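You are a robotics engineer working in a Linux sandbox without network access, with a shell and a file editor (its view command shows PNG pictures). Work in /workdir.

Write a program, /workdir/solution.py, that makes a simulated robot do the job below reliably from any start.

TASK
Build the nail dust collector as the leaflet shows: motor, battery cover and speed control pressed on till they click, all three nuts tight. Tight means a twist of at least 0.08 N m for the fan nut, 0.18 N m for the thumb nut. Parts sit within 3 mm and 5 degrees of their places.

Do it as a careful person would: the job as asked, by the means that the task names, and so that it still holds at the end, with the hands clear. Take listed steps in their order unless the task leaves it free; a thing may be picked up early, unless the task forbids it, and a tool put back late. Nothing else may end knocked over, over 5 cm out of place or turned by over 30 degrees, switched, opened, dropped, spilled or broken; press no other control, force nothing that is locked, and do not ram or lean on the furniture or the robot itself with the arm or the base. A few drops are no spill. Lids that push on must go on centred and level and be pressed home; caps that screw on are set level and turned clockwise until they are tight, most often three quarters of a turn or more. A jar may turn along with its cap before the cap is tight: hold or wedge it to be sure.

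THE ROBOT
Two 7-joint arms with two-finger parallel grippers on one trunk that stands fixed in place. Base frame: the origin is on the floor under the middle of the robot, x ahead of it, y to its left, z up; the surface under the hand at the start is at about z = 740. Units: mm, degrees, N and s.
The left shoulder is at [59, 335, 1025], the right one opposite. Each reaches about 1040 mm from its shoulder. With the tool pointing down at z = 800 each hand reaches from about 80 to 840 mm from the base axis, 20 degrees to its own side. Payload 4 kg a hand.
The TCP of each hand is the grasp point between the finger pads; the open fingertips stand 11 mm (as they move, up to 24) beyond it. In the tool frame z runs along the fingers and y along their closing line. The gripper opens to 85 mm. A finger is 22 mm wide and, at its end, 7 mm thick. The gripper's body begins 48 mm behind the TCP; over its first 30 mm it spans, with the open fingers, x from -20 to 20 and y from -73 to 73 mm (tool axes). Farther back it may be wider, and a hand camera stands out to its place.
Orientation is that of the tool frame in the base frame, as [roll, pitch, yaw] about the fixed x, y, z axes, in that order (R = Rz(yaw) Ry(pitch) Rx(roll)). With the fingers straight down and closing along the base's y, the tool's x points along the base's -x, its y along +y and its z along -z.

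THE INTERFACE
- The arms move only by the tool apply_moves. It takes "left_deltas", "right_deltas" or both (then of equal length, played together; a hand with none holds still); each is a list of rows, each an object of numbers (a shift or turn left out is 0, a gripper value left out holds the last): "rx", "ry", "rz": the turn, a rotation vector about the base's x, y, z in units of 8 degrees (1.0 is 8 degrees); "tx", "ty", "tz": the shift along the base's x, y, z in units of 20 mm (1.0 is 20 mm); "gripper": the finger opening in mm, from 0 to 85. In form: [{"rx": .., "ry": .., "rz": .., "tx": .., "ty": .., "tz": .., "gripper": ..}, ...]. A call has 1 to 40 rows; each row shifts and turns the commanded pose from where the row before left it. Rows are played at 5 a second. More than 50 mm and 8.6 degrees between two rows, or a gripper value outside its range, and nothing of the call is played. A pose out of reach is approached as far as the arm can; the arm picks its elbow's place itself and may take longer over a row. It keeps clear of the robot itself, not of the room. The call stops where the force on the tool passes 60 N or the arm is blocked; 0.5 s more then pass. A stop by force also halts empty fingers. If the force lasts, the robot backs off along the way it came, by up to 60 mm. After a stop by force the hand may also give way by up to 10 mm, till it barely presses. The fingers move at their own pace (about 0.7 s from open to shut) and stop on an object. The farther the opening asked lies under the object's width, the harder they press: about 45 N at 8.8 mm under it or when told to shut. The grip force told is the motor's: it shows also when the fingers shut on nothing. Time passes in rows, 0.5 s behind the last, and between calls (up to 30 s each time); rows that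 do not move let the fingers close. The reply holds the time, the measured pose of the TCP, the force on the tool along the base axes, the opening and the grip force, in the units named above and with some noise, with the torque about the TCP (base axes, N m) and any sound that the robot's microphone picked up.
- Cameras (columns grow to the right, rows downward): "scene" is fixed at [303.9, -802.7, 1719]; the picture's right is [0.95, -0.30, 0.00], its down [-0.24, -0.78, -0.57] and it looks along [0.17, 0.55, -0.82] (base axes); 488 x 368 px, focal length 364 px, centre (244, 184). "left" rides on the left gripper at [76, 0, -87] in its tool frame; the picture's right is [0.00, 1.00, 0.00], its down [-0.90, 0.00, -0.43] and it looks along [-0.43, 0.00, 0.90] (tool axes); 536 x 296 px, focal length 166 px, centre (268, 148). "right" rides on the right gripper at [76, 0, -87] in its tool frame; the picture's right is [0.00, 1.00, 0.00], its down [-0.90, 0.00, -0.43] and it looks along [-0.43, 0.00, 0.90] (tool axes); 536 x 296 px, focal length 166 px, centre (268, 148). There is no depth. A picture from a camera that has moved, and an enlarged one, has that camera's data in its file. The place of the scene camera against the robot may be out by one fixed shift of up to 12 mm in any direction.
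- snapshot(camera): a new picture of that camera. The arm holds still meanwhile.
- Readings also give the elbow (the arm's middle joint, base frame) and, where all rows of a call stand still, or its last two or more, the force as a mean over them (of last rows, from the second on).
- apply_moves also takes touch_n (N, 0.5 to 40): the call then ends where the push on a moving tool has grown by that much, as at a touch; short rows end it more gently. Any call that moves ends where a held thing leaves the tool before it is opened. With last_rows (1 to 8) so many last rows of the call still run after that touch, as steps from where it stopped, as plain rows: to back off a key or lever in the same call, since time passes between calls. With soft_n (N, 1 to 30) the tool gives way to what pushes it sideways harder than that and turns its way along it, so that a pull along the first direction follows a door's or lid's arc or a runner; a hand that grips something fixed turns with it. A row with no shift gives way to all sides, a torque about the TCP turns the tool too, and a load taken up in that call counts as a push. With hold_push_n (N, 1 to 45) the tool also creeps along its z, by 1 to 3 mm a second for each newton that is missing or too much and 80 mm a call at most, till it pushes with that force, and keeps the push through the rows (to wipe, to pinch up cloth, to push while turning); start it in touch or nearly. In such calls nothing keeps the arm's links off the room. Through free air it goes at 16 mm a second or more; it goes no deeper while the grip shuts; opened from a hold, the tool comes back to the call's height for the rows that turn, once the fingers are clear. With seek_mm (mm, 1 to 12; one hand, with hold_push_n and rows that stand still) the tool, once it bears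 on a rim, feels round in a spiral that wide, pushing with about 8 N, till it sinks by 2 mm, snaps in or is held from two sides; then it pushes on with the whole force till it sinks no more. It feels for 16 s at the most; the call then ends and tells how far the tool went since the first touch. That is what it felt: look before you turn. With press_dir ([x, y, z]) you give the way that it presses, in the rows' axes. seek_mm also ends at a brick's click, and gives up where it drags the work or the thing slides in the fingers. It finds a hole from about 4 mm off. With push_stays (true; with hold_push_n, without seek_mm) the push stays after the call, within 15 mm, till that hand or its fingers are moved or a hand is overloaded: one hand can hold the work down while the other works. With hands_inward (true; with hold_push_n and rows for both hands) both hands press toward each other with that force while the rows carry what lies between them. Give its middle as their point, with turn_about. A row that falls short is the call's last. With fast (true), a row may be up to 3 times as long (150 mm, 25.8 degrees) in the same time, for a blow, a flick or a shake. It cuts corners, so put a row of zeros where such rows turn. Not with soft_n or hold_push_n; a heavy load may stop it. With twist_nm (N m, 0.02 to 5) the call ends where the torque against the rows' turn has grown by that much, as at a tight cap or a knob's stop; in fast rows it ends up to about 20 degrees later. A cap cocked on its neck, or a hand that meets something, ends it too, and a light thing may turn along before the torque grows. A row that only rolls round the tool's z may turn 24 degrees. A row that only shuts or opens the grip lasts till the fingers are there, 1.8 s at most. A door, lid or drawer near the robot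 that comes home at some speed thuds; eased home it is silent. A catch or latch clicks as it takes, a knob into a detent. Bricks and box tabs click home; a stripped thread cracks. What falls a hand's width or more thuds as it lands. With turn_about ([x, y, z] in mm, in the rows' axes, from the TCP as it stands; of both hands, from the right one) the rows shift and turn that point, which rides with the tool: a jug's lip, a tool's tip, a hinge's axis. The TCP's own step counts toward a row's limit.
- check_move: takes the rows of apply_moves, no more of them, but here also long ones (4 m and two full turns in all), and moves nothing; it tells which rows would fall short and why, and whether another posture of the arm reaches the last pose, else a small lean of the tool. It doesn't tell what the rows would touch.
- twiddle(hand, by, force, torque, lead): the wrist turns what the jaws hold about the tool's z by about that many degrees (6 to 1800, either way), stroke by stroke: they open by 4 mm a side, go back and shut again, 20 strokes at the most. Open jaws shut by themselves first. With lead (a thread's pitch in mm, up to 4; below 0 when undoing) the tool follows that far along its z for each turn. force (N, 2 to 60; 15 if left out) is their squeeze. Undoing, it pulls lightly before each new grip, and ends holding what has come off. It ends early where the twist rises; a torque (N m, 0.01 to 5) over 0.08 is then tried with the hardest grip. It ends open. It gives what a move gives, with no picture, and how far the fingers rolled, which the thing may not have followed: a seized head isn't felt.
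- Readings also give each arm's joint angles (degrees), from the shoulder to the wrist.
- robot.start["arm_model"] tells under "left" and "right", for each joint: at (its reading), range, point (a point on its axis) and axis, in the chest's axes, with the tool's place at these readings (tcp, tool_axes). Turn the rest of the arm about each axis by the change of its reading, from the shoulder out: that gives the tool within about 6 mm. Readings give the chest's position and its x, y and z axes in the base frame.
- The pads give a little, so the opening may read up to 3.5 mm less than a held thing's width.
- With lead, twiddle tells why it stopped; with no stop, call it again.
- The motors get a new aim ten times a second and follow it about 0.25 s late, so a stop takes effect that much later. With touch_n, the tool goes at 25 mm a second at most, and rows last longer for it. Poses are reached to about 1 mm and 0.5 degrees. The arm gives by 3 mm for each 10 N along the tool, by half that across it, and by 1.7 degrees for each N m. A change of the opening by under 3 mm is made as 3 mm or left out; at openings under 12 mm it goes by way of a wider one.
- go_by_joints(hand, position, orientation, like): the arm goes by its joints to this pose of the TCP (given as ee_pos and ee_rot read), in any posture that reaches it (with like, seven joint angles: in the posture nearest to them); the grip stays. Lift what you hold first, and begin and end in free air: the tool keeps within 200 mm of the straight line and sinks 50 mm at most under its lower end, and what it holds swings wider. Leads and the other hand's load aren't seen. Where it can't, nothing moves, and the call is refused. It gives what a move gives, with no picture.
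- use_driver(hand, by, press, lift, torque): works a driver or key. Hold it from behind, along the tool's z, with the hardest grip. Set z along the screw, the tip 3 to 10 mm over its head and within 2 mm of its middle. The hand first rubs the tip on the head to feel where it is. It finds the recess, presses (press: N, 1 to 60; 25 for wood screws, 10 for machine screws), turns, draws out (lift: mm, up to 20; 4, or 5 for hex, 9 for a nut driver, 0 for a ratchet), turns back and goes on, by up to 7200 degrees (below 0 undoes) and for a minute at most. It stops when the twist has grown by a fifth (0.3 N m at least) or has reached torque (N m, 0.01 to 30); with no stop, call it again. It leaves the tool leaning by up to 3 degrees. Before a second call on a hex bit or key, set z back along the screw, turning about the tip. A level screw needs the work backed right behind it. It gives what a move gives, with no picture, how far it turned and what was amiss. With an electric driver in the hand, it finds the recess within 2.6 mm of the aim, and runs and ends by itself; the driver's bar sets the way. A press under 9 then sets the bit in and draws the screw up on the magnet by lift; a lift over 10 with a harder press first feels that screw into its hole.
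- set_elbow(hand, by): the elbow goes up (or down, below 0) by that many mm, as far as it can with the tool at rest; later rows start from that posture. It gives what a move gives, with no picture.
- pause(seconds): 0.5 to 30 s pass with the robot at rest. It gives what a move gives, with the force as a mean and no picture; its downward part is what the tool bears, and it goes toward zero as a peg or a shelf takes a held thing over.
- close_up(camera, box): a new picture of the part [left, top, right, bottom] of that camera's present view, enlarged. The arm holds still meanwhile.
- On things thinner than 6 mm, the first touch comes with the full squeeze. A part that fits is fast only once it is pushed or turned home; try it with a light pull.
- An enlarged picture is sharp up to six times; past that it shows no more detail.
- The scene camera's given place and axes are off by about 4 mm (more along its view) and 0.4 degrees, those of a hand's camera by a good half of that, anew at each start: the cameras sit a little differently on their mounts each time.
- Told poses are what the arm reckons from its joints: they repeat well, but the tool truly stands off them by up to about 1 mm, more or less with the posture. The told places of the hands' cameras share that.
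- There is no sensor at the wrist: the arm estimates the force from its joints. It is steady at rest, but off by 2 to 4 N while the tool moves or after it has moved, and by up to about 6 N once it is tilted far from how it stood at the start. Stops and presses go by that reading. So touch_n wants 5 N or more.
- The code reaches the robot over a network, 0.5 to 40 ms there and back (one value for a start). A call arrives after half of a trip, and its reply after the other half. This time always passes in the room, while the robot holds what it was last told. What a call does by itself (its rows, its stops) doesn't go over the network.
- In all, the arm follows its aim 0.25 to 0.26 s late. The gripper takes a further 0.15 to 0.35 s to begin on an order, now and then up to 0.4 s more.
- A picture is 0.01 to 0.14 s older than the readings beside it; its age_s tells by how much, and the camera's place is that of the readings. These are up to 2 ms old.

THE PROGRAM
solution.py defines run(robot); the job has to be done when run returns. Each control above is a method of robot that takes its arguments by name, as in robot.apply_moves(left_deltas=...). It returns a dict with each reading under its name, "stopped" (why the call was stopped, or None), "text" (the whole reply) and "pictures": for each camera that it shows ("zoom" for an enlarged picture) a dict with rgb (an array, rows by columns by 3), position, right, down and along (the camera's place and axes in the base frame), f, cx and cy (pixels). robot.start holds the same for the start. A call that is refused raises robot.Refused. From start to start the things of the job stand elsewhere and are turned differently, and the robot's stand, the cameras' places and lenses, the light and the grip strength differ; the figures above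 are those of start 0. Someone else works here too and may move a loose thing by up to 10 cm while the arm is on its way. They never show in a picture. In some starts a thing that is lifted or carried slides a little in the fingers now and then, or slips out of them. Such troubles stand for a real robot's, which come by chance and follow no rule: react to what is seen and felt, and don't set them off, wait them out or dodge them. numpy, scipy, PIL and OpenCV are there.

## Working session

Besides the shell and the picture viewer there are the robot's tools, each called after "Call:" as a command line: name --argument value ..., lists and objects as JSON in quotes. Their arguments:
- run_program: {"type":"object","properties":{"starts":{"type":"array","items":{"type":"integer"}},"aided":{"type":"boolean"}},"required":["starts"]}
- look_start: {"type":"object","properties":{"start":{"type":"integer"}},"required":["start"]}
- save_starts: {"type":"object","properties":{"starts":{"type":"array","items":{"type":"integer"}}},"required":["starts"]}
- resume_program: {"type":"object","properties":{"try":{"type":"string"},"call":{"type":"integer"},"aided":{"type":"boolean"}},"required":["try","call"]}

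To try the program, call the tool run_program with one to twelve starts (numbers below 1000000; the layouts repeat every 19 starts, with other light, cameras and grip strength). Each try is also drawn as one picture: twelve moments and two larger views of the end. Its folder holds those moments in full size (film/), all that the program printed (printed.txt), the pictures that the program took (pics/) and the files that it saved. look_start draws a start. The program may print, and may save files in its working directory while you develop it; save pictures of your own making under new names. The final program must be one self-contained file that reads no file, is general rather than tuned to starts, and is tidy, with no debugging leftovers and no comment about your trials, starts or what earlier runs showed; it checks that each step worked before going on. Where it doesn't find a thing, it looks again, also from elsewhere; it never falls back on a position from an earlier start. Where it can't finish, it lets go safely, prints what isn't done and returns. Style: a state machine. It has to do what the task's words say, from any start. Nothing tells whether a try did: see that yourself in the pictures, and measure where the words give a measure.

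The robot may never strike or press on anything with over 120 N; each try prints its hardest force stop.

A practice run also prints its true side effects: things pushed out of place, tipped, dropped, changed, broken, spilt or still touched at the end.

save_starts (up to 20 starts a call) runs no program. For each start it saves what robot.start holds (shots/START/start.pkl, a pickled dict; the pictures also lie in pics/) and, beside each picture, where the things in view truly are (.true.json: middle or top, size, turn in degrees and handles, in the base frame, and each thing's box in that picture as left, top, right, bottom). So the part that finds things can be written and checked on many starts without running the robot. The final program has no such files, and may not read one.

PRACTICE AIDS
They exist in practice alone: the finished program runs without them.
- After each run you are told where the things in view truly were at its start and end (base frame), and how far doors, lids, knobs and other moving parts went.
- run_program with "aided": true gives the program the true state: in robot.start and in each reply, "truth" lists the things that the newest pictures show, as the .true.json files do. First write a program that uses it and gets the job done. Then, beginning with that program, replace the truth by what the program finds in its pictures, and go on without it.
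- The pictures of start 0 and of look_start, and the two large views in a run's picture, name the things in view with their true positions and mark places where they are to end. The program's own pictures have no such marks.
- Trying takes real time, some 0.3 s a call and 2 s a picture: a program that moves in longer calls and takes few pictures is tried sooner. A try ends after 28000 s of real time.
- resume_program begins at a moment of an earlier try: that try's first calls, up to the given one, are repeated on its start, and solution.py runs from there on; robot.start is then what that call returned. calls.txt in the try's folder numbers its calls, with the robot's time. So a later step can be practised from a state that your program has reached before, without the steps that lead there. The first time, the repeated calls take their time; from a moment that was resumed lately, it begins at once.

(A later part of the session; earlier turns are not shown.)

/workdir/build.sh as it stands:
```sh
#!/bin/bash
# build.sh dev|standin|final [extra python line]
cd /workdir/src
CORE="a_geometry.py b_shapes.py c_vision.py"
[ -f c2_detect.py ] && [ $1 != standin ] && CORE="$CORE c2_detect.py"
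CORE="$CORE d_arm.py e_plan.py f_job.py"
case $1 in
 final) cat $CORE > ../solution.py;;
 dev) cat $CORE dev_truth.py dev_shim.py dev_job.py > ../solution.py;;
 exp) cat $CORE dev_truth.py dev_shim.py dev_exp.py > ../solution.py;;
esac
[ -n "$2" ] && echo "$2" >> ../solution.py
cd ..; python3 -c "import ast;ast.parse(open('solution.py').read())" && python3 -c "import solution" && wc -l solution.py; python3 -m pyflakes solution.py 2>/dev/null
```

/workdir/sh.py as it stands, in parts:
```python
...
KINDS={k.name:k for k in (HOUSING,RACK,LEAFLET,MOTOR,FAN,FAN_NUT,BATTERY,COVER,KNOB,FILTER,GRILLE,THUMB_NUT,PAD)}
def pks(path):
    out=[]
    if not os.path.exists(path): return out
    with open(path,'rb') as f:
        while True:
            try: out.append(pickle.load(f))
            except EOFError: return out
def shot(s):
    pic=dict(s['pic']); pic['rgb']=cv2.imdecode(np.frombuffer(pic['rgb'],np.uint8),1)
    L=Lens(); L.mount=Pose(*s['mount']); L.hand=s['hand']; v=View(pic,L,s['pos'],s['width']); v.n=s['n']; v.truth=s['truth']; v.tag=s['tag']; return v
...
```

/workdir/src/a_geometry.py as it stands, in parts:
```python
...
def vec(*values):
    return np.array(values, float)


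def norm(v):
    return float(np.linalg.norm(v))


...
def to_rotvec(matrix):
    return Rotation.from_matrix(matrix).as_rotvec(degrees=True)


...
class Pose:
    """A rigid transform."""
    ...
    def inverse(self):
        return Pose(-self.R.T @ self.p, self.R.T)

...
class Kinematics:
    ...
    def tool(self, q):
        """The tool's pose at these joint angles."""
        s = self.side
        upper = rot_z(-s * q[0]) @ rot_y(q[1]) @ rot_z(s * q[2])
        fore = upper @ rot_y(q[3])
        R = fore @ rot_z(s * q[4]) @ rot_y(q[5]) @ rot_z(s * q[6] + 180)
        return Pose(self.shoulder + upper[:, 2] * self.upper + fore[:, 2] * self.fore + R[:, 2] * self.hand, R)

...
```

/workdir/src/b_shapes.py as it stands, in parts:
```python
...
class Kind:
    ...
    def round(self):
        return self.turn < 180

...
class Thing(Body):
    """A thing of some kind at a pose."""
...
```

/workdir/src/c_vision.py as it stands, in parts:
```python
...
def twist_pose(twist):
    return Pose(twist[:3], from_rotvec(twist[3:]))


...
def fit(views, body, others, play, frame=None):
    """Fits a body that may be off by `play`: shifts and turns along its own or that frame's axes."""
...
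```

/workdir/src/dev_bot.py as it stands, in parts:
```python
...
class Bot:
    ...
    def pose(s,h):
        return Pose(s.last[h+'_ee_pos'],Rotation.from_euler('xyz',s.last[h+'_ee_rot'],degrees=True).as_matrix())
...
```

```bash
cd /workdir && cat src/c_vision.py src/c2_detect.py
```

```text
# ----------------------------------------------------------------------------
# Pictures
# ----------------------------------------------------------------------------

CAMERA = Pose((76, 0, -87), rot_y(-25.47) @ rot_z(90))
CAMERA_F, CAMERA_SIZE = 166.3, vec(536, 296)


def sample(image, pixels):
    """Bilinear look-up at an array of pixel positions."""
    flat = pixels.reshape(-1, 2).astype(np.float32)
    padded = np.zeros((len(flat) // 512 + 1, 512, 2), np.float32)
    padded.reshape(-1, 2)[:len(flat)] = flat
    values = cv2.remap(image, padded, None, cv2.INTER_LINEAR, borderMode=cv2.BORDER_REPLICATE)
    return values.reshape(-1, *image.shape[2:])[:len(flat)].reshape(*pixels.shape[:-1], *image.shape[2:])


@dataclass(eq=False)
class Lens:
    """What has been learned about one hand's camera."""
    mount: Pose = CAMERA
    table_hue: np.ndarray = None


class View:
    """A picture by a hand's camera, with the pose of that hand."""

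    def __init__(self, picture, lens, position, opening):
        axes = orthonormal(np.column_stack([picture[key] for key in ("right", "down", "along")]))
        self.tool = Pose(position, axes @ CAMERA.R.T)
        self.hand = Body(hand_shape(round(opening)), self.tool)
        self.lens = lens
        self.rgb = np.asarray(picture["rgb"])
        self.f = float(picture["f"])
        self.centre = vec(picture["cx"], picture["cy"]) - 0.5
        self.size = vec(self.rgb.shape[1], self.rgb.shape[0])

    def smooth(self):
        return cv2.GaussianBlur(self.rgb.astype(np.float32), (0, 0), 0.9)

    @property
    def camera(self):
        return self.tool @ self.lens.mount

    def project(self, points):
        local = self.camera.inverse()(points)
        return self.centre + self.f * local[..., :2] / np.maximum(local[..., 2:], 1.0)

    def rays(self, pixels):
        flat = (pixels - self.centre) / self.f
        return np.concatenate([flat, np.ones_like(flat[..., :1])], -1) @ self.camera.R.T

    def inside(self, pixels, margin=0.0):
        return np.all((pixels >= margin) & (pixels <= self.size - 1 - margin), -1)

    def scale(self, point):
        """Pixels to a millimetre at that point."""
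        return self.f / max(self.camera.inverse()(point)[2], 20.0)

    def sees(self, points, bodies):
        """Which points are in the picture and hidden neither by the hand nor by those bodies."""
        seen, eye = self.inside(self.project(points), 3), self.camera.p
        for body in (self.hand, *bodies):
            if seen.any() and body.could_hide(points[seen], eye):
                seen[seen] = ~body.hides(points[seen], eye, 1.0)
        return seen


# ----------------------------------------------------------------------------
# Fitting a model to the edges in pictures
# ----------------------------------------------------------------------------

class Profiles:
    """The change of colour across each visible edge point of a body, `reach` mm to both sides."""

    def __init__(self, view, body, others, reach):
        eye, edges = view.camera.p, body.shape.edges
        points, tangents = body.pose(edges[:, :3]), edges[:, 3:6] @ body.pose.R.T
        across = np.cross(tangents, unit(points - eye))
        beside = unit(across) * edges[:, 6:]
        points = points + beside
        seen = (np.linalg.norm(across, axis=1) > 0.15) & (beside @ body.pose.R[:, 2] > -0.5)
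        seen &= ~body.hides(points, eye, -0.8)
        seen[seen] = view.sees(points[seen], others)
        self.seen, self.points, self.across = seen, points[seen], unit(across[seen])
        self.pixel = 1 / view.scale(body.pose.p)
        self.step = self.pixel / 2
        self.middle = math.ceil(reach / self.step) + 3
        self.offsets = np.arange(-self.middle, self.middle + 1) * self.step
        lines = self.points[:, None] + self.across[:, None] * self.offsets[:, None]
        colours = sum(sample(view.smooth, view.project(lines + tangents[seen, None] * side * self.pixel))
                      for side in (-1.5, 0, 1.5)) / 3
        change = np.linalg.norm(np.gradient(colours, axis=1), axis=2) / self.step
        self.change = change / (colours.mean((1, 2))[:, None] + 25) * max(self.pixel, 0.25)

    def levers(self, frame):
        """How each point's offset grows with the shifts and turns of that frame."""
        points, across = frame.inverse()(self.points), self.across @ frame.R
        return np.hstack([across, np.cross(points, across) * math.pi / 180])

    def nearest(self, reach):
        """The offset of the clearest edge near each point, and how clear it is."""
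        rows, change = np.arange(len(self.points)), self.change
        peaks = np.zeros_like(change)
        peaks[:, 1:-1] = change[:, 1:-1] * (change[:, 1:-1] >= np.maximum(change[:, :-2], change[:, 2:]))
        best = np.argmax(np.sqrt(peaks) * np.exp(-0.5 * (self.offsets / reach) ** 2), 1)
        best = np.clip(best, 1, len(self.offsets) - 2)
        before, peak, after = (change[rows, best + k] for k in (-1, 0, 1))
        part = 0.5 * (before - after) / np.minimum(before - 2 * peak + after, -1e-6)
        return self.offsets[best] + self.step * np.clip(part, -0.5, 0.5), clarity(peaks[rows, best])

    def scores(self, offsets, blur):
        """The summed clarity for each row of trial offsets."""
        spread = cv2.dilate(clarity(self.change), np.ones((1, 2 * int(blur / self.step) + 1), np.uint8))
        index = np.clip(np.rint(offsets / self.step).astype(int) + self.middle, 0, 2 * self.middle)
        return spread[np.arange(len(self.points)), index].sum(1)


def clarity(change):
    return change ** 2 / (change ** 2 + 0.08 ** 2)


def twist_pose(twist):
    return Pose(twist[:3], from_rotvec(twist[3:]))


def solve(levers, offsets, weights, start, noise):
    """Robust least squares that holds the unknowns, now at `start`, to about one."""
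    step = np.zeros(len(start))
    for _ in range(4):
        w = weights / (1 + ((offsets - levers @ step) / noise) ** 2)
        w = w * 10 / max(w.sum(), 10) / noise ** 2
        step = np.linalg.solve(levers.T @ (levers * w[:, None]) + np.eye(len(start)),
                               levers.T @ (w * offsets) - start)
    return start + step


@dataclass
class Fit:
    """A fitted pose, the share of the edges that is in view and the share of these that bears it out."""
    pose: Pose
    support: float = 0.0
    seen: float = 0.0


def fit(views, body, others, play, frame=None):
    """Fits a body that may be off by `play`: shifts and turns along its own or that frame's axes."""
    play, frame = vec(*play), frame or body.pose
    free = np.flatnonzero(play)
    sweep = play * vec(1, 1, 1, *[math.radians(body.shape.radius)] * 3)

    def moved(amounts):
        twist = np.zeros(6)
        twist[free] = amounts * play[free]
        pose = frame @ twist_pose(twist) @ frame.inverse() @ body.pose
        return Body(body.shape, Pose(pose.p, orthonormal(pose.R)))

    def measure(amounts, reach):
        found = [Profiles(view, moved(amounts), others, reach) for view in views]
        found = [f for f in found if len(f.points)]
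        return found, [f.levers(frame)[:, free] * play[free] for f in found]

    amounts = np.zeros(len(free))
    found, levers = measure(amounts, norm(sweep))
    if sum(len(f.points) for f in found) < 10:
        return Fit(body.pose)
    grain = max(0.7, found[0].pixel, np.prod(2 * sweep[free] / 14) ** (1 / len(free)))
    trials = vec(*itertools.product(*(np.linspace(-1, 1, 2 * round(s / grain) + 1) * (s > grain / 2)
                                      for s in sweep[free])))
    scores = sum(f.scores(trials @ l.T, grain / 2) for f, l in zip(found, levers))
    amounts = trials[np.argmax(scores * (1 - 0.04 * (trials ** 2).mean(1)))]
    for reach in (1.5 * grain, 1.0, 0.6):
        reach = max(reach, 1.2 * found[0].pixel)
        found, levers = measure(amounts, 2 * reach)
        if not found:
            return Fit(body.pose)
        offsets, clear = (np.concatenate(c) for c in zip(*(f.nearest(reach) for f in found)))
        before, levers = amounts, np.vstack(levers)
        amounts = solve(levers, offsets, clear, before, reach / 2)
    left = offsets - levers @ (amounts - before)
    return Fit(moved(amounts).pose, float(np.mean(clear * (np.abs(left) < reach))),
               len(left) / len(body.shape.edges))


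def calibrate(views, housing, others):
    """Corrects the camera's mount from views of the housing; returns the housing's fit."""
    lens, amounts = views[0].lens, np.zeros(9)
    free, play = [0, 1, 5], vec(3, 3, 3, 0.4, 0.4, 0.4, 8, 8, 3)
    poses = [fit([view], housing, others, (13, 13, 0, 0, 0, 3)).pose for view in views]
    mount, start = lens.mount, poses[0]
    for reach in (1.2, 1.0, 0.8, 0.6):
        levers, offsets, clear = [], [], []
        for view, pose in zip(views, poses):
            found = Profiles(view, Body(housing.shape, pose), others, 2 * reach)
            common = start @ twist_pose(vec(*amounts[6:8] * play[6:8], 0, 0, 0, amounts[8] * play[8]))
            apart = found.points - common(pose.inverse()(found.points))
            offset, weight = found.nearest(reach)
            levers.append(np.hstack([-found.levers(view.camera), found.levers(common)[:, free]]) * play)
            offsets.append(offset + np.sum(apart * found.across, 1))
            clear.append(weight)
        levers, offsets, clear = np.vstack(levers), np.concatenate(offsets), np.concatenate(clear)
        before = amounts
        amounts = solve(levers, offsets, clear, before, reach / 6)
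        lens.mount = mount @ twist_pose(amounts[:6] * play[:6])
        poses = [start @ twist_pose(vec(*amounts[6:8] * play[6:8], 0, 0, 0, amounts[8] * play[8]))] * len(views)
    left = offsets - levers @ (amounts - before)
    return Fit(poses[0], float(np.mean(clear * (np.abs(left) < reach))))


# ----------------------------------------------------------------------------
# Finding things by their colour and outline
# ----------------------------------------------------------------------------

# Hues as log(red / green) and log(green / blue), counted from the table's.
PALETTE = {"table": (0, 0), "grey": (-0.18, -0.21), "wood": (0.01, 0.15), "gold": (0.08, 0.47),
           "red": (0.75, -0.27), "pink": (0.15, -0.27), "blue": (-0.40, -0.52), "teal": (-0.52, -0.21)}
CHART_CORNER, CHART_SIZE = vec(150, -850), vec(950, 1550)
SURE, LIKELY = 0.55, 0.3


def colours_of(view):
    """The index in the palette for each pixel."""
    hues = -np.diff(np.log(view.smooth + 6), axis=2)
    if view.lens.table_hue is None:
        spots = level(vec(*itertools.product(range(300, 850, 10), range(-550, 400, 10))), TABLE)
        seen = sample(hues, view.project(spots[view.sees(spots, [])]))
        warm = np.linalg.norm(seen - np.percentile(seen, 70, axis=0), axis=1) < 0.1
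        view.lens.table_hue = np.median(seen[warm], 0)
    hues -= view.lens.table_hue
    return np.argmin([np.sum((hues - hue) ** 2, 2) for hue in PALETTE.values()], 0).astype(np.uint8)


@dataclass
class Match:
    """A thing, the share of its outline that is in view and the share that parts its colour from others."""
    thing: Thing
    score: float = 0.0
    seen: float = 0.0


class Chart:
    """A view laid flat on the table: 1 where it shows the kind's colour, -1 elsewhere, 0 where it is hidden."""

    def __init__(self, view, kind, others):
        self.kind, self.eye = kind, view.camera.p
        self.cell = float(np.clip(kind.shape.radius / 30, 1.3, 5.0))
        lens = vec((view.f, 0, view.centre[0]), (0, view.f, view.centre[1]), (0, 0, 1))
        cells = np.column_stack([(self.cell, 0, 0), (0, self.cell, 0), vec(*CHART_CORNER, TABLE) - self.eye])
        signs = np.float32([1 if name in kind.colours else -1 for name in PALETTE])[colours_of(view)]
        self.signs = cv2.warpPerspective(signs, lens @ view.camera.R.T @ cells,
                                         (CHART_SIZE / self.cell).astype(int), flags=cv2.WARP_INVERSE_MAP)
        alike = [other for other in others if kind.colours & (other.kind.colours | {"grey"})]
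        self.signs[grown(self.shadow(view.hand, *alike), 3 / self.cell) > 0] = 0
        self.signs[(self.shadow(*others) > 0) & (self.signs < 0)] = 0

    def shadow(self, *bodies):
        """The cells that these bodies cover as seen from the camera."""
        mask = np.zeros(self.signs.shape, np.uint8)
        for body in bodies:
            for corners in body.shape.opaque_corners:
                rays = body.pose(corners) - self.eye
                flat = self.eye[:2] + rays[:, :2] * (self.eye[2] - TABLE) / np.maximum(-rays[:, 2:], 5)
                outline = cv2.convexHull(np.rint((flat - CHART_CORNER) / self.cell * 8).astype(np.int32))
                cv2.fillConvexPoly(mask, outline, 1, shift=3)
        return mask

    def foreshortening(self, thing):
        return 1 - (thing.top - TABLE) / 2 / (self.eye[2] - TABLE)

    def match(self, thing, reach):
        """The thing where its outline suits the colour best, within `reach` mm."""
        mask, r = self.shadow(thing), math.ceil(reach / self.cell)
        x, y, width, height = cv2.boundingRect(mask)
        if min(width, height) < 3:
            return Match(thing)
        inner = np.pad(mask[y:y + height, x:x + width], 4)
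        inner, outer = inner - grown(inner, -3), grown(inner, 3) - inner
        weights = (inner / inner.sum() - outer / outer.sum()).astype(np.float32) / 2
        signs = cv2.warpAffine(self.signs, vec((1, 0, r + 4 - x), (0, 1, r + 4 - y)),
                               (width + 2 * r + 8, height + 2 * r + 8), flags=cv2.INTER_NEAREST)
        _, score, _, (i, j) = cv2.minMaxLoc(cv2.matchTemplate(signs, weights, cv2.TM_CCORR))
        seen = np.abs(weights * signs[j:j + height + 8, i:i + width + 8]).sum()
        shift = vec(i - r, j - r, 0) * self.cell * self.foreshortening(thing)
        return Match(Thing(thing.kind, thing.pose.shifted(shift)), score, float(seen))

    def patches(self):
        """The middles and reaches of the patches of colour that are of about the kind's size."""
        _, _, boxes, middles = cv2.connectedComponentsWithStats((cv2.blur(self.signs, (3, 3)) > 0.2).astype(np.uint8))
        across = np.ptp(self.kind.shape.cloud, axis=0)
        for box, middle in zip(boxes[1:], middles[1:]):
            size = box[2:4].max() * self.cell
            if box[4] * self.cell ** 2 > across[0] * across[1] / 8 and size < 3 * across.max() + 150:
                yield CHART_CORNER + middle * self.cell, size / 2

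    def candidates(self):
        """The best match on each patch for each way in which the kind may rest."""
        kind, step = self.kind, math.degrees(3 * self.cell / self.kind.shape.radius)
        for (middle, reach), attitude in itertools.product(self.patches(), kind.attitudes):
            period = (kind.turn if attitude[2, 2] > 0.5 else 360) or 1
            poses = [resting(kind, rot_z(yaw) @ attitude) for yaw in np.arange(-period / 2, period / 2, step)]
            spot = self.eye[:2] + (middle - self.eye[:2]) * self.foreshortening(Thing(kind, poses[0]))
            for _ in range(4):
                best, pose = max(((self.match(Thing(kind, pose.shifted(vec(*spot, 0))), reach), pose)
                                  for pose in poses), key=lambda pair: pair[0].score)
                spot, before = (best.thing.pose.p - pose.p)[:2], spot
                reach = norm(spot - before)
                if reach < 4 * self.cell or best.score < 0.25 * best.seen:
                    break
            yield best


def grown(mask, cells):
    """The mask grown by that many cells, or shrunk if they are below zero."""
    disc = cv2.getStructuringElement(cv2.MORPH_ELLIPSE, (2 * round(abs(cells)) + 1,) * 2)
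    return (cv2.dilate if cells > 0 else cv2.erode)(mask, disc)


def resting(kind, R):
    """The pose of a thing that is turned so and rests on the table, its middle over the origin."""
    cloud = kind.shape.cloud @ R.T
    return Pose((*-(cloud.min(0) + cloud.max(0))[:2] / 2, TABLE - cloud[:, 2].min()), R)


def detect(views, kind, others, least_support):
    """The best match for a thing of this kind that its edges and the other views bear out, or None."""
    charts, best, best_merit = [Chart(view, kind, others) for view in views], None, 0.03
    for view, chart in zip(views, charts):
        for match in chart.candidates():
            if match.score < 0.3 * match.seen:
                continue
            thing, cell = match.thing, chart.cell
            edges = fit([view], thing, others, thing.play(1.5 * cell + 1, math.degrees(2 * cell / kind.shape.radius)))
            thing.pose = edges.pose
            if edges.support < least_support or edges.seen < 0.35 or thing.gap(others) < -6:
                continue
            evidence = sum(m.score - 0.2 * m.seen for m in (other.match(thing, 7) for other in charts))
            merit = evidence * edges.support * edges.seen * (0.6 if kind is BATTERY and thing.pose.tilt > 45 else 1)
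            if merit > best_merit:
                best, best_merit = match, merit
    return best


def follow(view, thing, others):
    """The thing if this view leaves it where it was, another one if it has moved, or None if it is gone."""
    here = Chart(view, thing.kind, others).match(thing, 5)
    if here.seen < 0.5 or here.score > 0.7 * here.seen:
        return thing
    found = detect([view], thing.kind, others, SURE)
    if found and found.score > here.score + 0.1:
        moved = thing.shape.distance(thing.pose.inverse()(found.thing.cloud)).max()
        return found.thing if moved > 5 else thing
    return thing if here.score > 0.15 * here.seen else None
```

```bash
cd /workdir && python3 sh.py 3 1 023_start6:78r,83r,84r,56r,89r,77r
```

```text
(no output)
```

View /workdir/v/a.png

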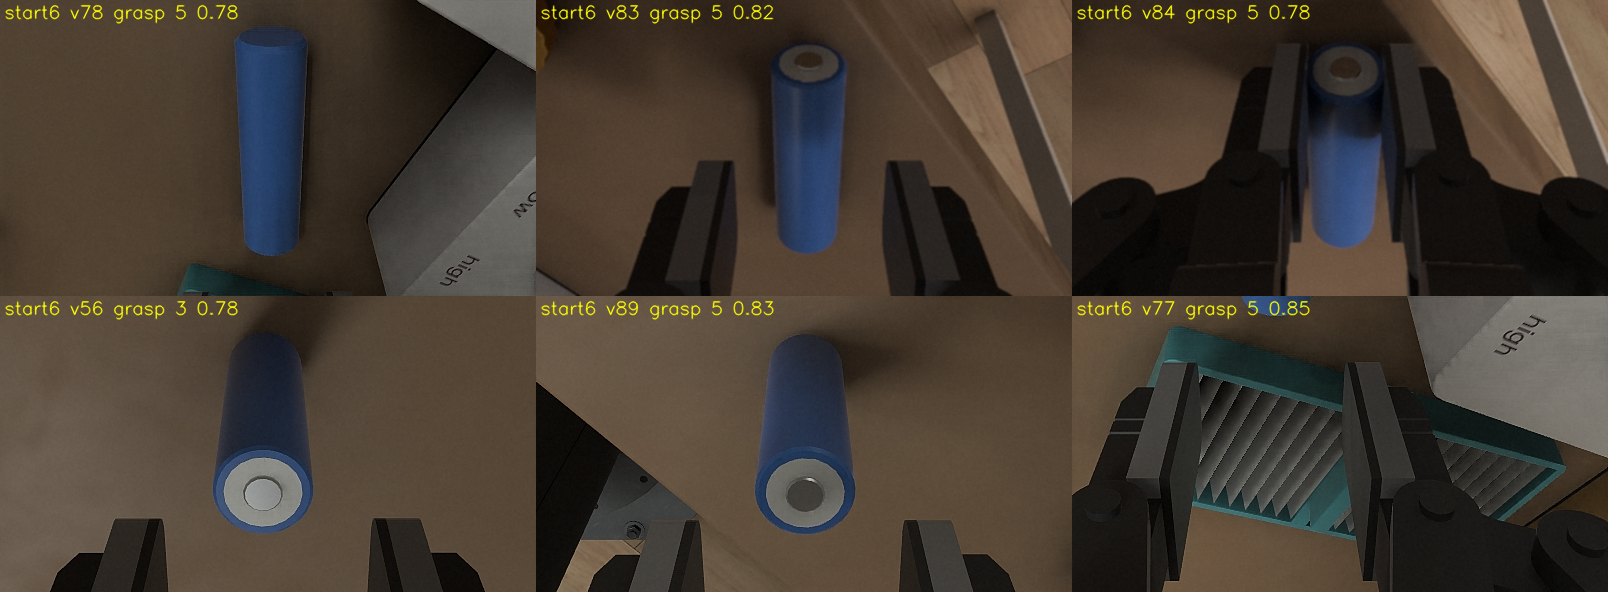

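```bash
cd /workdir && ./build.sh final && head -20 dv.py && cat > t_slide.py <<'E'
from sh import *
rows=[]
for run in sys.argv[1:]:
    S=pks(f'runs/{run}/shots.pks'); F=[f for f in pks(f'runs/{run}/fits.pks') if f['frame'] is not None]
    first=None; seenk={}
    for f in F:
        k=KINDS[f['kind']]; v=shot(S[f['n']]); tool=Pose(*f['frame'])
        if f['tag'].startswith('grasp'):
            a=fit([v],Thing(k,Pose(*f['pose'])),[],(1.2,.6,1.2,0,2,0),tool); first=(tool.inverse()@a.pose,a.support,(tool.inverse()@Pose(*f['pose']))); continue
        seenk[k]=seenk.get(k,0)+1
        if seenk[k]>4: continue
        b=fit([v],Thing(k,tool@first[0]),[],(.5,.4,.5,0,1,0),tool); w=fit([v],Thing(k,tool@first[0]),[],(6,.6,6,0,12,0),tool)
        d=tool.inverse()@w.pose@first[0].inverse(); db=tool.inverse()@b.pose@first[0].inverse(); d0=first[0]@first[2].inverse()
        sims=[fit([v],Thing(k,tool@twist_pose(vec(*t))@first[0]),[],(.5,.4,.5,0,1,0),tool).support for t in ((2,0,0,0,0,0),(0,0,2,0,0,0),(0,0,0,0,4,0))]
        print(run[4:],'%-9s'%k.name[:9],'v%d'%f['n'],f['tag'][:6],'s0 %.2f d0 %.1f/%.1f| s1 %.2f %.1f/%.1f| wide %.2f'%(first[1],norm(d0.p),norm(to_rotvec(d0.R)),b.support,norm(db.p),norm(to_rotvec(db.R)),w.support),d.p[[0,2]].round(1),'%.1f'%to_rotvec(d.R)[1],'sim',np.round(sims,2))
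E
python3 t_slide.py 023_start6 023_start1 023_start2 023_start10 2>&1 | tail -60
```

```text
1763 solution.py
python3.13: can't open file '/workdir/t_slide.py': [Errno 2] No such file or directory
```

```bash
cd /workdir && sed -i 's|; python3 -m pyflakes solution.py 2>/dev/null|; python3 -m pyflakes solution.py 2>/dev/null; true|' build.sh; head -20 dv.py; cat > t_slide.py <<'E'
from sh import *
rows=[]
for run in sys.argv[1:]:
    S=pks(f'runs/{run}/shots.pks'); F=[f for f in pks(f'runs/{run}/fits.pks') if f['frame'] is not None]
    first=None; seenk={}
    for f in F:
        k=KINDS[f['kind']]; v=shot(S[f['n']]); tool=Pose(*f['frame'])
        if f['tag'].startswith('grasp'):
            a=fit([v],Thing(k,Pose(*f['pose'])),[],(1.2,.6,1.2,0,2,0),tool); first=(tool.inverse()@a.pose,a.support,(tool.inverse()@Pose(*f['pose']))); continue
        seenk[k]=seenk.get(k,0)+1
        if seenk[k]>4: continue
        b=fit([v],Thing(k,tool@first[0]),[],(.5,.4,.5,0,1,0),tool); w=fit([v],Thing(k,tool@first[0]),[],(6,.6,6,0,12,0),tool)
        d=tool.inverse()@w.pose@first[0].inverse(); db=tool.inverse()@b.pose@first[0].inverse(); d0=first[0]@first[2].inverse()
        sims=[fit([v],Thing(k,tool@twist_pose(vec(*t))@first[0]),[],(.5,.4,.5,0,1,0),tool).support for t in ((2,0,0,0,0,0),(0,0,2,0,0,0),(0,0,0,0,4,0))]
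        print(run[4:],'%-9s'%k.name[:9],'v%d'%f['n'],f['tag'][:6],'s0 %.2f d0 %.1f/%.1f| s1 %.2f %.1f/%.1f| wide %.2f'%(first[1],norm(d0.p),norm(to_rotvec(d0.R)),b.support,norm(db.p),norm(to_rotvec(db.R)),w.support),d.p[[0,2]].round(1),'%.1f'%to_rotvec(d.R)[1],'sim',np.round(sims,2))
E
python3 t_slide.py 023_start6 023_start1 023_start2 023_start10 2>&1 | tail -60
```

```text
import sys, pickle, glob, json, time, numpy as np, cv2
from mont import mont
for _f in ('a_geometry','b_shapes','c_vision'):
    exec(compile(open(f'/workdir/src/{_f}.py').read(),_f,'exec'))
import os
if os.path.exists('/workdir/src/c2_detect.py'): exec(compile(open('/workdir/src/c2_detect.py').read(),'c2','exec'))
np.set_printoptions(precision=2,suppress=True,linewidth=170)
exec(open('/workdir/src/dev_truth.py').read())
def load(run):
    S=pickle.load(open(f'/workdir/runs/{run}/shots.pkl','rb'))
    L={'left':Lens(),'right':Lens()}
    S=[s for s in S if s['hand']!='scene']
    for s in S: s['v']=View(s['pic'],L[s['hand']],s['pos'],s['width'])
    return S,L
def draw(v,body,others=(),scale=2,im=None,reach=.8):
    if im is None: im=cv2.resize(v.rgb,None,fx=scale,fy=scale,interpolation=cv2.INTER_CUBIC)
    f=Profiles(v,body,others,2)
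    if len(f.points):
        o,c=f.nearest(reach)
        for p,oo,cc in zip((v.project(f.points)+.5)*scale-.5,o,c):
start6 fan motor v24 set_do s0 0.72 d0 0.4/1.4| s1 0.84 0.2/0.1| wide 0.82 [ 0.3 -1. ] 0.5 sim [0.82 0.77 0.74]
start6 fan motor v26 set_do s0 0.72 d0 0.4/1.4| s1 0.76 0.3/0.1| wide 0.80 [-2.8  4.3] 10.5 sim [0.75 0.72 0.67]
start6 fan motor v28 set_do s0 0.72 d0 0.4/1.4| s1 0.76 0.3/0.0| wide 0.79 [-1.9  3. ] 10.6 sim [0.75 0.72 0.67]
start6 fan motor v30 set_do s0 0.72 d0 0.4/1.4| s1 0.76 0.2/0.1| wide 0.81 [-2.4  3.9] 10.7 sim [0.73 0.73 0.66]
start6 fan wheel v44 insert s0 0.71 d0 1.6/0.5| s1 0.51 0.2/0.1| wide 0.48 [ 0.5 -0.3] -1.2 sim [0.47 0.47 0.5 ]
start6 fan nut   v51 insert s0 0.94 d0 0.3/0.0| s1 0.96 0.1/0.0| wide 0.96 [ 0.1 -0.3] 0.1 sim [0.96 0.96 0.97]
start6 battery   v59 insert s0 0.78 d0 0.4/0.1| s1 0.83 0.3/0.3| wide 0.83 [-0.2  1.4] 0.2 sim [0.86 0.85 0.8 ]
start6 battery   v72 insert s0 0.89 d0 0.4/0.2| s1 0.85 0.2/0.0| wide 0.86 [0.1 0.1] 0.0 sim [0.78 0.86 0.8 ]
start6 battery   v81 set_do s0 0.81 d0 0.4/0.1| s1 0.82 0.1/0.3| wide 0.83 [0.5 0.5] -3.5 sim [0.65 0.74 0.8 ]
start6 battery   v86 set_do s0 0.78 d0 0.1/0.3| s1 0.85 0.1/0.3| wide 0.81 [-0.3  0.4] 0.2 sim [0.69 0.82 0.72]
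start6 battery c v108 insert s0 0.93 d0 0.2/0.1| s1 0.82 0.2/0.0| wide 0.82 [ 0.2 -0.4] 0.0 sim [0.73 0.79 0.51]
start6 speed con v115 insert s0 0.87 d0 1.2/0.6| s1 0.95 0.1/0.1| wide 0.95 [-0.4  0.5] 0.3 sim [0.92 0.94 0.94]
start6 speed con v117 set_do s0 0.87 d0 1.2/0.6| s1 0.95 0.2/0.1| wide 0.94 [-0.8  1. ] 0.4 sim [0.76 0.94 0.94]
start6 speed con v122 insert s0 0.89 d0 0.9/0.7| s1 0.95 0.2/0.0| wide 0.94 [-0.6  0.9] 0.0 sim [0.93 0.94 0.94]
start6 filter    v130 insert s0 0.89 d0 0.5/0.1| s1 0.90 0.0/0.0| wide 0.90 [ 0.  -0.1] -0.0 sim [0.85 0.7  0.84]
start6 filter    v138 insert s0 0.88 d0 0.3/0.2| s1 0.90 0.1/0.1| wide 0.90 [ 0.2 -0.2] -0.3 sim [0.9  0.67 0.84]
start6 grille    v146 insert s0 0.94 d0 0.4/0.1| s1 0.86 0.1/0.1| wide 0.86 [-0.1  0.1] -0.1 sim [0.87 0.82 0.84]
start6 grille    v148 set_do s0 0.94 d0 0.4/0.1| s1 0.93 0.2/0.1| wide 0.93 [ 0.1 -0.3] 0.0 sim [0.93 0.86 0.89]
start1 fan motor v17 set_do s0 0.82 d0 0.2/0.3| s1 0.79 0.1/0.0| wide 0.79 [ 0.2 -0.2] -0.1 sim [0.76 0.78 0.73]
start1 fan motor v22 insert s0 0.76 d0 0.1/0.3| s1 0.87 0.0/0.1| wide 0.85 [ 0.1 -0.2] 0.0 sim [0.87 0.85 0.82]
start1 fan wheel v29 insert s0 0.84 d0 0.4/0.2| s1 0.87 0.1/0.0| wide 0.87 [-0.1 -0. ] 0.0 sim [0.85 0.83 0.81]
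start1 fan nut   v36 insert s0 0.82 d0 0.6/0.2| s1 0.96 0.1/0.1| wide 0.96 [ 0.4 -0. ] -1.1 sim [0.96 0.96 0.92]
start2 fan motor v14 set_do s0 0.72 d0 0.3/1.6| s1 0.80 0.2/0.0| wide 0.78 [ 0.1 -0.6] 0.6 sim [0.75 0.74 0.75]
start2 fan motor v16 set_do s0 0.72 d0 0.3/1.6| s1 0.76 0.1/0.2| wide 0.75 [ 0.2 -0.4] -0.5 sim [0.76 0.72 0.71]
start2 fan motor v18 set_do s0 0.72 d0 0.3/1.6| s1 0.76 0.2/0.2| wide 0.77 [ 0.4 -0.6] -0.5 sim [0.75 0.72 0.74]
start2 fan motor v20 set_do s0 0.72 d0 0.3/1.6| s1 0.78 0.2/0.2| wide 0.77 [ 0.5 -0.5] -1.3 sim [0.74 0.69 0.72]
start10 fan motor v14 set_do s0 0.62 d0 0.8/1.5| s1 0.72 0.2/0.4| wide 0.74 [ 0.2 -0.3] -0.9 sim [0.7  0.67 0.62]
start10 fan motor v16 set_do s0 0.62 d0 0.8/1.5| s1 0.80 0.1/0.3| wide 0.80 [-0.1  0.2] -0.7 sim [0.78 0.77 0.7 ]
start10 fan motor v18 set_do s0 0.62 d0 0.8/1.5| s1 0.79 0.1/0.3| wide 0.78 [-0.   0.2] -0.8 sim [0.78 0.76 0.69]
start10 fan motor v20 set_do s0 0.62 d0 0.8/1.5| s1 0.81 0.1/0.3| wide 0.79 [-0.   0.1] -0.8 sim [0.77 0.77 0.7 ]
```

```bash
cd /workdir && grep -n "REFUSED" -B6 runs/023_start11/log.txt | head -24 | cut -c1-250; grep -c REFUSED runs/023_start*/log.txt; grep "FIT  housing" runs/023_start6/log.txt | cut -c1-130 | head -32
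```

```text
66- 166.5    #72 r apply 2r d(0.0 0.0 0.0 rz0) g26  -> [429.7 224.5 766.8] yaw -175.5 ln 44.9 F [1.4 2.7 2.2] Mz -0.33 w 36.0/32   
67- 167.6    #73 r apply 3r d(0.0 0.0 0.0 rz0)  -> [429.7 224.4 766.8] yaw -175.5 ln 44.9 F [1.4 2.7 2.6] Mz -0.33 w 36.0/31   
68- 167.6   FIT inhand fan motor v15 sup 0.93 seen 0.59 d [0.46, -0.09, -0.99] [0.0, 1.2, -0.0] at [455.4 226.4 757.8] yaw -178.6 | truth-fit [1.0, 0.3, -0.3] tilt 90 yaw -85.0 z [735.0, 781.0]
69- 169.2    #75 r apply 4r d(0.0 0.0 39.7 rz0)  -> [429.4 223.9 805.9] yaw -175.6 ln 44.8 F [ 0.4  1.3 -2.1] Mz -0.22 w 36.0/32   
70- 169.2 == CARRY 0 fan motor
71- 170.6    #76 r apply 4r d(0.0 0.0 93.8 rz0)  -> [430.3 223.9 901. ] yaw -175.5 ln 44.8 F [ 0.   1.9 -0.9] Mz -0.20 w 36.0/32   
72: 170.6    #77 go_by_joints REFUSED it found no way there; nothing moved
73- 170.6 !! TROUBLE Trouble a move was refused: it found no way there; nothing moved
74- 170.6 == RECOVER 0 fan motor
75- 170.6 == CARRY 0 fan motor
76: 170.6    #78 go_by_joints REFUSED it found no way there; nothing moved
77- 170.6 !! TROUBLE Trouble a move was refused: it found no way there; nothing moved
78- 170.6 == RECOVER 0 fan motor
79- 170.6 == CARRY 0 fan motor
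80: 170.6    #79 go_by_joints REFUSED it found no way there; nothing moved
81- 170.6 !! TROUBLE Trouble a move was refused: it found no way there; nothing moved
82- 170.6 == RECOVER 0 fan motor
83- 170.6 == CARRY 0 fan motor
84: 170.6    #80 go_by_joints REFUSED it found no way there; nothing moved
85- 170.6 !! TROUBLE Trouble a move was refused: it found no way there; nothing moved
86- 170.6 == RECOVER 0 fan motor
87- 170.6 == CARRY 0 fan motor
88: 170.6    #81 go_by_joints REFUSED it found no way there; nothing moved
89- 170.6 !! TROUBLE Trouble a move was refused: it found no way there; nothing moved
runs/023_start1/log.txt:1
runs/023_start10/log.txt:0
runs/023_start11/log.txt:27
runs/023_start2/log.txt:0
runs/023_start6/log.txt:0
runs/023_start7/log.txt:0
 320.8   FIT  housing v36 sup 0.85 seen 0.69 d [0.39, 0.13, 0.0] [0.0, 0.0, 0.3] at [590.3 -66.  740. ] yaw 0.2 | truth-fit [-0.4,
 341.2   FIT  housing v38 sup 0.84 seen 0.71 d [-0.09, -0.14, 0.0] [0.0, 0.0, 0.0] at [590.2 -66.2 740. ] yaw 0.2 | truth-fit [-0.
 361.6   FIT  housing v43 sup 0.85 seen 0.65 d [-0.31, -0.05, 0.0] [0.0, 0.0, 0.0] at [589.9 -66.2 740. ] yaw 0.3 | truth-fit [-0.
 388.2   FIT  housing v45 sup 0.88 seen 0.77 d [0.47, 0.26, 0.0] [0.0, 0.0, -0.0] at [590.3 -65.9 740. ] yaw 0.3 | truth-fit [-0.5
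 407.9   FIT  housing v50 sup 0.91 seen 0.84 d [-0.16, -0.06, 0.0] [0.0, 0.0, -0.1] at [590.2 -66.  740. ] yaw 0.2 | truth-fit [-0
 541.9   FIT  housing v52 sup 0.90 seen 0.83 d [0.45, 0.67, 0.0] [0.0, 0.0, 0.0] at [590.6 -65.3 740. ] yaw 0.2 | truth-fit [-0.7,
 551.3   FIT  housing v54 sup 0.92 seen 0.77 d [-0.79, -0.3, 0.0] [0.0, 0.0, 0.1] at [589.8 -65.6 740. ] yaw 0.3 | truth-fit [-0.0
 568.5   FIT  housing v58 sup 0.92 seen 0.78 d [0.1, 0.05, 0.0] [0.0, 0.0, 0.0] at [589.9 -65.6 740. ] yaw 0.3 | truth-fit [-0.1, 
 583.0   FIT  housing v60 sup 0.91 seen 0.73 d [-0.2, -0.07, 0.0] [0.0, 0.0, -0.0] at [589.7 -65.7 740. ] yaw 0.3 | truth-fit [0.1
 586.4   FIT  housing v62 sup 0.91 seen 0.69 d [0.15, 0.01, 0.0] [0.0, 0.0, 0.0] at [589.9 -65.6 740. ] yaw 0.3 | truth-fit [-0.1,
 611.3   FIT  housing v67 sup 0.90 seen 0.69 d [-0.01, -0.13, 0.0] [0.0, 0.0, 0.0] at [589.9 -65.8 740. ] yaw 0.3 | truth-fit [-0.
 628.2   FIT  housing v71 sup 0.90 seen 0.74 d [-0.09, 0.49, 0.0] [0.0, 0.0, -0.0] at [589.8 -65.3 740. ] yaw 0.3 | truth-fit [0.0
 642.8   FIT  housing v73 sup 0.89 seen 0.66 d [0.17, -0.36, 0.0] [0.0, 0.0, 0.0] at [590.  -65.6 740. ] yaw 0.3 | truth-fit [-0.2
 753.5   FIT  housing v87 sup 0.92 seen 0.71 d [0.01, 0.02, 0.0] [0.0, 0.0, -0.0] at [590.  -65.6 740. ] yaw 0.3 | truth-fit [-0.2
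 810.8   FIT  housing v96 sup 0.91 seen 0.72 d [0.04, 0.06, 0.0] [0.0, 0.0, 0.0] at [590.  -65.6 740. ] yaw 0.3 | truth-fit [-0.2,
 827.9   FIT  housing v100 sup 0.89 seen 0.83 d [-0.04, 0.01, 0.0] [0.0, 0.0, -0.0] at [590.  -65.5 740. ] yaw 0.3 | truth-fit [-0
 842.6   FIT  housing v102 sup 0.91 seen 0.69 d [0.12, 0.21, 0.0] [0.0, 0.0, 0.0] at [590.1 -65.3 740. ] yaw 0.3 | truth-fit [-0.3
 861.4   FIT  housing v107 sup 0.93 seen 0.47 d [-0.27, -0.36, -0.0] [0.0, 0.0, -0.0] at [589.8 -65.7 740. ] yaw 0.3 | truth-fit [
 879.9   FIT  housing v109 sup 0.94 seen 0.49 d [0.02, 0.02, 0.0] [0.0, 0.0, 0.0] at [589.8 -65.7 740. ] yaw 0.3 | truth-fit [1.0,
 897.6   FIT  housing v114 sup 0.87 seen 0.73 d [0.03, 0.47, -0.0] [0.0, 0.0, -0.0] at [589.9 -65.2 740. ] yaw 0.3 | truth-fit [0.
 933.2   FIT  housing v121 sup 0.87 seen 0.72 d [0.17, -0.04, 0.0] [0.0, 0.0, 0.0] at [590.  -65.3 740. ] yaw 0.3 | truth-fit [0.8
 948.8   FIT  housing v123 sup 0.87 seen 0.72 d [0.06, -0.02, -0.0] [0.0, 0.0, -0.0] at [590.1 -65.3 740. ] yaw 0.3 | truth-fit [0
 954.7   FIT  housing v125 sup 0.88 seen 0.51 d [0.84, -0.23, 0.0] [0.0, 0.0, -0.1] at [590.9 -65.5 740. ] yaw 0.3 | truth-fit [-0
 972.1   FIT  housing v129 sup 0.91 seen 0.27 d [-0.15, -0.21, -0.0] [0.0, 0.0, -0.0] at [590.8 -65.7 740. ] yaw 0.3 | truth-fit [
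 985.3   FIT  housing v131 sup 0.89 seen 0.47 d [0.12, -0.18, -0.0] [0.0, 0.0, 0.0] at [591.1 -65.7 740. ] yaw 0.3 | truth-fit [-0
 987.8   FIT  housing v133 sup 0.86 seen 0.60 d [-0.52, 0.07, 0.0] [0.0, 0.0, -0.0] at [590.5 -65.6 740. ] yaw 0.3 | truth-fit [0.
1009.7   FIT  housing v137 sup 0.93 seen 0.40 d [0.17, -0.2, -0.0] [0.0, 0.0, 0.1] at [590.7 -65.8 740. ] yaw 0.4 | truth-fit [0.1
1023.1   FIT  housing v139 sup 0.83 seen 0.49 d [0.04, 1.51, 0.0] [0.0, 0.0, -0.0] at [590.7 -64.3 740. ] yaw 0.3 | truth-fit [0.0
1035.1   FIT  housing v141 sup 0.73 seen 0.35 d [-0.56, 2.66, 0.0] [0.0, 0.0, -0.4] at [590.2 -61.7 740. ] yaw -0.0 | truth-fit [0
1058.2   FIT  housing v145 sup 0.19 seen 0.09 d [4.52, 0.51, 0.0] [0.0, 0.0, -1.3] at [594.7 -61.2 740. ] yaw -1.4 | truth-fit [-2
1155.0   FIT  housing v149 sup 0.63 seen 0.39 d [0.3, 8.31, 0.0] [0.0, 0.0, -0.4] at [590.5 -53.8 740. ] yaw -0.4 | truth-fit [0.7
1175.9   FIT  housing v153 sup 0.46 seen 0.18 d [-2.37, 6.86, 0.0] [0.0, 0.0, 0.0] at [588.1 -47.7 740. ] yaw -0.1 | truth-fit [2.
```

```bash
cd /workdir && cat t_plan.py; ls shots | tr '\n' ' '; sed -n '/== GRASP 10/,$p' runs/023_start6/log.txt | grep -v "FIT inhand" | head -40 | cut -c1-200
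```

```text
from dv import *
for _f in ('d_arm','e_plan'): exec(compile(open(f'/workdir/src/{_f}.py').read(),_f,'exec'))
class R: pass
def truths(k):
    TT={}
    for c in ('scene','right','left'):
        for t in json.load(open(f'/workdir/shots/{k}/pics/000_{c}.true.json'))['things']: TT[(t['name'],tuple(t['centre']))]=t
    return [t for t in TT.values() if t['name'] in NAMES]
EXTRA={5:[],11:[],13:[],17:[]}
def world_of(k):
    w=World()
    for t in truths(k):
        th=Thing(NAMES[t['name']],true_pose(t))
        w.known.append(th)
    w.area=ConvexHull(np.vstack([t.cloud[:,:2] for t in w.things()]))
    w.known.append(Thing(LEAFLET,upright(*(w.housing.pose.p+vec(198,-25,0)))))
    return w
if __name__=='__main__':
  for k in map(int,sys.argv[1:]):
    r=R(); r.start=pickle.load(open(f'shots/{k}/start.pkl','rb')); arms=[Arm(r,h) for h in HANDS]
    w=world_of(k); last=None; out=[]; t0=time.time(); n=0
    while w.done<len(STEPS):
        if not [t for t in w.loose if t.kind is w.step.kind]: out.append('('+w.step.kind.name+' unseen)'); w.done+=1; continue
        m=plan_move(w,arms,last); n+=1
        if m is None or n>4: out.append('**FAIL '+w.step.kind.name); w.done+=1; n=0; continue
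        last=m.arm; T=m.part.pose@m.grasp
        if m.final:
            out.append('%s%s%.0f'%(m.part.kind.name[:3],m.arm.name[0].upper(),room_for(m.arm,T,m.grasp.opening,w.things(but=m.part)))+('/%.1f'%room_for(m.arm,w.housing.pose@m.goal.raised(w.step.rest)@m.grasp,round(m.part.kind.width+6),w.things(but=m.part)) if k==0 else '')); w.known.remove(m.part); w.done+=1; n=0
        else:
            out.append('[%s %s lean %.0f>%.0f w%.0f room %.0f to %.0f,%.0f]'%(m.part.kind.name,m.arm.name[0].upper(),180-T.tilt,180-m.grasp.tilt,m.grasp.width,room_for(m.arm,T,m.grasp.opening,w.things(but=m.part)),*m.goal.p[:2])); m.part.pose=m.goal
    print(k,'%.0fs'%(time.time()-t0),' '.join(out))
0 1 10 11 12 13 14 15 16 17 18 2 3 4 5 6 7 8 9 1041.4 == GRASP 10 grille
1042.9    #744 l apply 4r d(0.0 0.0 -94.9 rz0) g18  -> [602.6 158.4 801.3] yaw 16.4 ln 0.1 F [-0.3 -1.1 -0.7] Mz 0.15 w 17.6/0   
1044.0    #745 l apply 3r d(0.0 0.0 0.0 rz0)  -> [603.  158.5 802. ] yaw 16.4 ln 0.1 F [-0.2 -1.1 -0.5] Mz 0.14 w 17.6/0   
1044.0   FIT  grille v143 sup 0.90 seen 0.78 d [0.27, -0.97, 0.0] [0.0, 0.0, -0.1] at [603.9 157.6 740. ] yaw 16.4 | truth-fit [0.1, 0.4, 0.4] tilt 0 yaw -163.0 z [740.0, 756.0]
1045.0    #747 l apply 2r d(0.5 -0.9 -15.0 rz-0)  -> [603.5 157.1 787.1] yaw 16.4 ln 0.1 F [-0.8 -3.3 -0.6] Mz 0.08 w 17.6/0   
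1046.3    #748 l apply 4r d(0.0 0.0 -18.1 rz0) {'touch_n': 9} -> [603.5 158.1 769.1] yaw 16.4 ln 0.1 F [ 0.5 -0.6 -0.8] Mz 0.08 w 17.6/0   
1047.8    #749 l apply 2r d(0.0 0.0 0.0 rz0) g0  -> [603.5 158.2 769.2] yaw 16.4 ln 0.1 F [ 0.1 -2.3  0. ] Mz 0.09 w 6.0/40   
1048.9    #750 l apply 3r d(0.0 0.0 0.0 rz0)  -> [603.6 158.1 769.2] yaw 16.4 ln 0.1 F [ 1.2 -2.  -0.4] Mz 0.08 w 6.0/41   
1050.5    #752 l apply 2r d(0.0 0.0 18.1 rz0)  -> [604.5 157.3 786.8] yaw 16.4 ln 0.1 F [ 0.7 -1.7 -2.7] Mz 0.25 w 6.0/41   
1050.5 == CARRY 10 grille
1052.0    #753 l apply 5r d(0.0 0.0 114.1 rz0)  -> [603.5 157.8 900.7] yaw 16.4 ln 0.1 F [ 0.  -1.8 -2.5] Mz 0.18 w 6.0/41   
1057.1    #754 l go_by   -> [590.  -61.3 901. ] yaw -89.9 ln 0.2 F [ 0.7 -1.2 -1. ] Mz 0.00 w 6.0/40 q[36 56 -1 43  1 81 53]  
1058.2    #755 l apply 3r d(0.0 0.0 0.0 rz0)  -> [589.9 -61.4 901.3] yaw -89.8 ln 0.2 F [ 0.1 -1.3 -1.7] Mz -0.01 w 6.0/41   
1058.2   FIT  housing v145 sup 0.19 seen 0.09 d [4.52, 0.51, 0.0] [0.0, 0.0, -1.3] at [594.7 -61.2 740. ] yaw -1.4 | truth-fit [-2.9, -0.3, 1.2] tilt 0 yaw -90.0 z [740.0, 837.0]
1058.2 == INSERT 10 grille
1059.2    #757 l apply 2r d(0.0 0.0 -24.1 rz0)  -> [590.4 -61.4 876.7] yaw -89.8 ln 0.3 F [ 0.  -2.1 -1.9] Mz 0.11 w 6.0/41   
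1060.3    #758 l apply 3r d(0.0 0.0 0.0 rz0)  -> [590.4 -61.5 877.2] yaw -89.8 ln 0.2 F [ 0.1 -2.1 -1.8] Mz 0.12 w 6.0/40   
1060.3   SLIDE grille False [-0.01, 0.06, 0.06] [0.0, -0.2, -0.0]
1062.0    #760 l apply 2r d(-0.2 -0.0 -5.0 rz-0)  -> [590.1 -60.9 872.4] yaw -90.3 ln 0.4 F [ 2.  -3.  -1.6] Mz 0.05 w 6.0/41   
1062.9    #761 l apply 2r d(0.1 -0.6 -4.0 rz0)  -> [590.2 -62.1 867.7] yaw -90.3 ln 0.2 F [ 0.8 -2.2 -2.4] Mz 0.18 w 6.0/41   
1064.3    #762 l apply 10r d(0.0 0.0 -24.0 rz0) {'touch_n': 7} -> [590.5 -62.5 866.2] yaw -90.3 ln 0.1 F [-0.2 -0.6  0.2] Mz 0.18 w 6.0/41  STOP:stopped in row 4 (left hand): the force on the tool cha
1065.0    #763 l apply 1r d(0.0 0.0 9.9 rz0)  -> [589.6 -61.8 875.1] yaw -90.3 ln 0.2 F [-0.1 -0.5 -3.4] Mz 0.05 w 6.0/41   
1065.9    #764 l apply 2r d(1.5 0.3 -4.0 rz0)  -> [591.4 -61.9 871.7] yaw -89.8 ln 0.1 F [ 0.4 -1.4 -3. ] Mz 0.09 w 6.0/42   
1066.8    #765 l apply 2r d(-0.3 0.4 -4.0 rz-0)  -> [591.3 -61.  868.8] yaw -89.8 ln 0.6 F [ 0.9 -0.7 -3.1] Mz 0.08 w 6.0/40   
1068.2    #766 l apply 10r d(0.0 0.0 -24.0 rz-0) {'touch_n': 7} -> [591.3 -61.7 866.1] yaw -89.9 ln 0.7 F [ 1.2 -0.9 -0.1] Mz -0.02 w 6.0/41  STOP:stopped in row 4 (left hand): the force on the tool c
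1068.9    #767 l apply 1r d(0.0 0.0 10.0 rz-0)  -> [590.8 -61.7 876.1] yaw -89.8 ln 0.3 F [ 1.2 -2.3 -2.7] Mz 0.11 w 6.0/41   
1069.8    #768 l apply 2r d(-0.2 1.0 -4.0 rz-0)  -> [590.7 -60.5 872.1] yaw -90.3 ln 0.2 F [ 0.2 -2.2 -2. ] Mz 0.15 w 6.0/41   
1070.7    #769 l apply 2r d(-0.1 -0.2 -4.0 rz0)  -> [590.8 -60.7 867.7] yaw -89.9 ln 0.3 F [ 0.4  0.4 -2.5] Mz 0.17 w 6.0/41   
1072.1    #770 l apply 10r d(0.0 0.0 -24.0 rz-0) {'touch_n': 7} -> [591.4 -61.1 866. ] yaw -89.9 ln 0.1 F [-0.8 -2.2 -0.9] Mz 0.24 w 6.0/41  STOP:stopped in row 4 (left hand): the force on the tool ch
1073.0    #771 l apply 2r d(0.0 0.0 10.1 rz-0)  -> [591.1 -60.8 876.3] yaw -89.9 ln 0.4 F [ 0.5 -2.8 -2.6] Mz 0.05 w 6.0/41   
1073.9    #772 l apply 2r d(-1.4 0.1 -4.0 rz-0)  -> [589.1 -60.4 872.5] yaw -89.9 ln 0.1 F [ 0.9 -0.9 -2.1] Mz 0.03 w 6.0/40   
1074.8    #773 l apply 2r d(0.6 -0.3 -4.0 rz-0)  -> [590.1 -60.4 867.5] yaw -90.4 ln 0.4 F [ 0.8 -0.7 -2.4] Mz 0.09 w 6.0/41   
1076.2    #774 l apply 10r d(0.0 0.0 -24.0 rz0) {'touch_n': 7} -> [590.4 -61.5 866.2] yaw -90.4 ln 0.4 F [-0.9 -0.7 -1.2] Mz 0.12 w 6.0/41  STOP:stopped in row 4 (left hand): the force on the tool cha
1076.9    #775 l apply 1r d(0.0 0.0 9.9 rz0)  -> [590.4 -61.1 875.9] yaw -90.4 ln 0.4 F [ 0.6 -2.3 -2.6] Mz 0.14 w 6.0/41   
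1077.8    #776 l apply 2r d(-1.1 -0.4 -4.0 rz0)  -> [588.3 -61.4 871.7] yaw -89.9 ln 0.4 F [ 0.  -1.8 -1.6] Mz 0.08 w 6.0/41   
1078.7    #777 l apply 2r d(1.0 -0.1 -4.0 rz-0)  -> [590.3 -61.7 867.5] yaw -89.9 ln 0.1 F [-0.1 -1.9 -1.2] Mz 0.14 w 6.0/41   
1080.2    #778 l apply 10r d(0.0 0.0 -24.0 rz0) {'touch_n': 7} -> [590.5 -62.1 866. ] yaw -89.9 ln 0.2 F [ 0.5 -1.9 -1.2] Mz 0.08 w 6.0/41  STOP:stopped in row 5 (left hand): the force on the tool cha
1081.1    #779 l apply 2r d(0.0 0.0 10.1 rz0)  -> [589.9 -61.5 875.9] yaw -89.9 ln 0.1 F [ 0.7 -0.7 -3.1] Mz 0.12 w 6.0/41   
1082.0    #780 l apply 2r d(-0.2 -0.8 -4.0 rz-0)  -> [589.8 -62.4 871.6] yaw -90.4 ln 0.1 F [-0.8 -1.4 -1. ] Mz 0.12 w 6.0/41   
1083.0    #781 l apply 2r d(-0.1 0.1 -4.0 rz0)  -> [590.  -62.7 868. ] yaw -89.9 ln 0.1 F [ 0.3 -1.4 -1.7] Mz 0.09 w 6.0/41   
```

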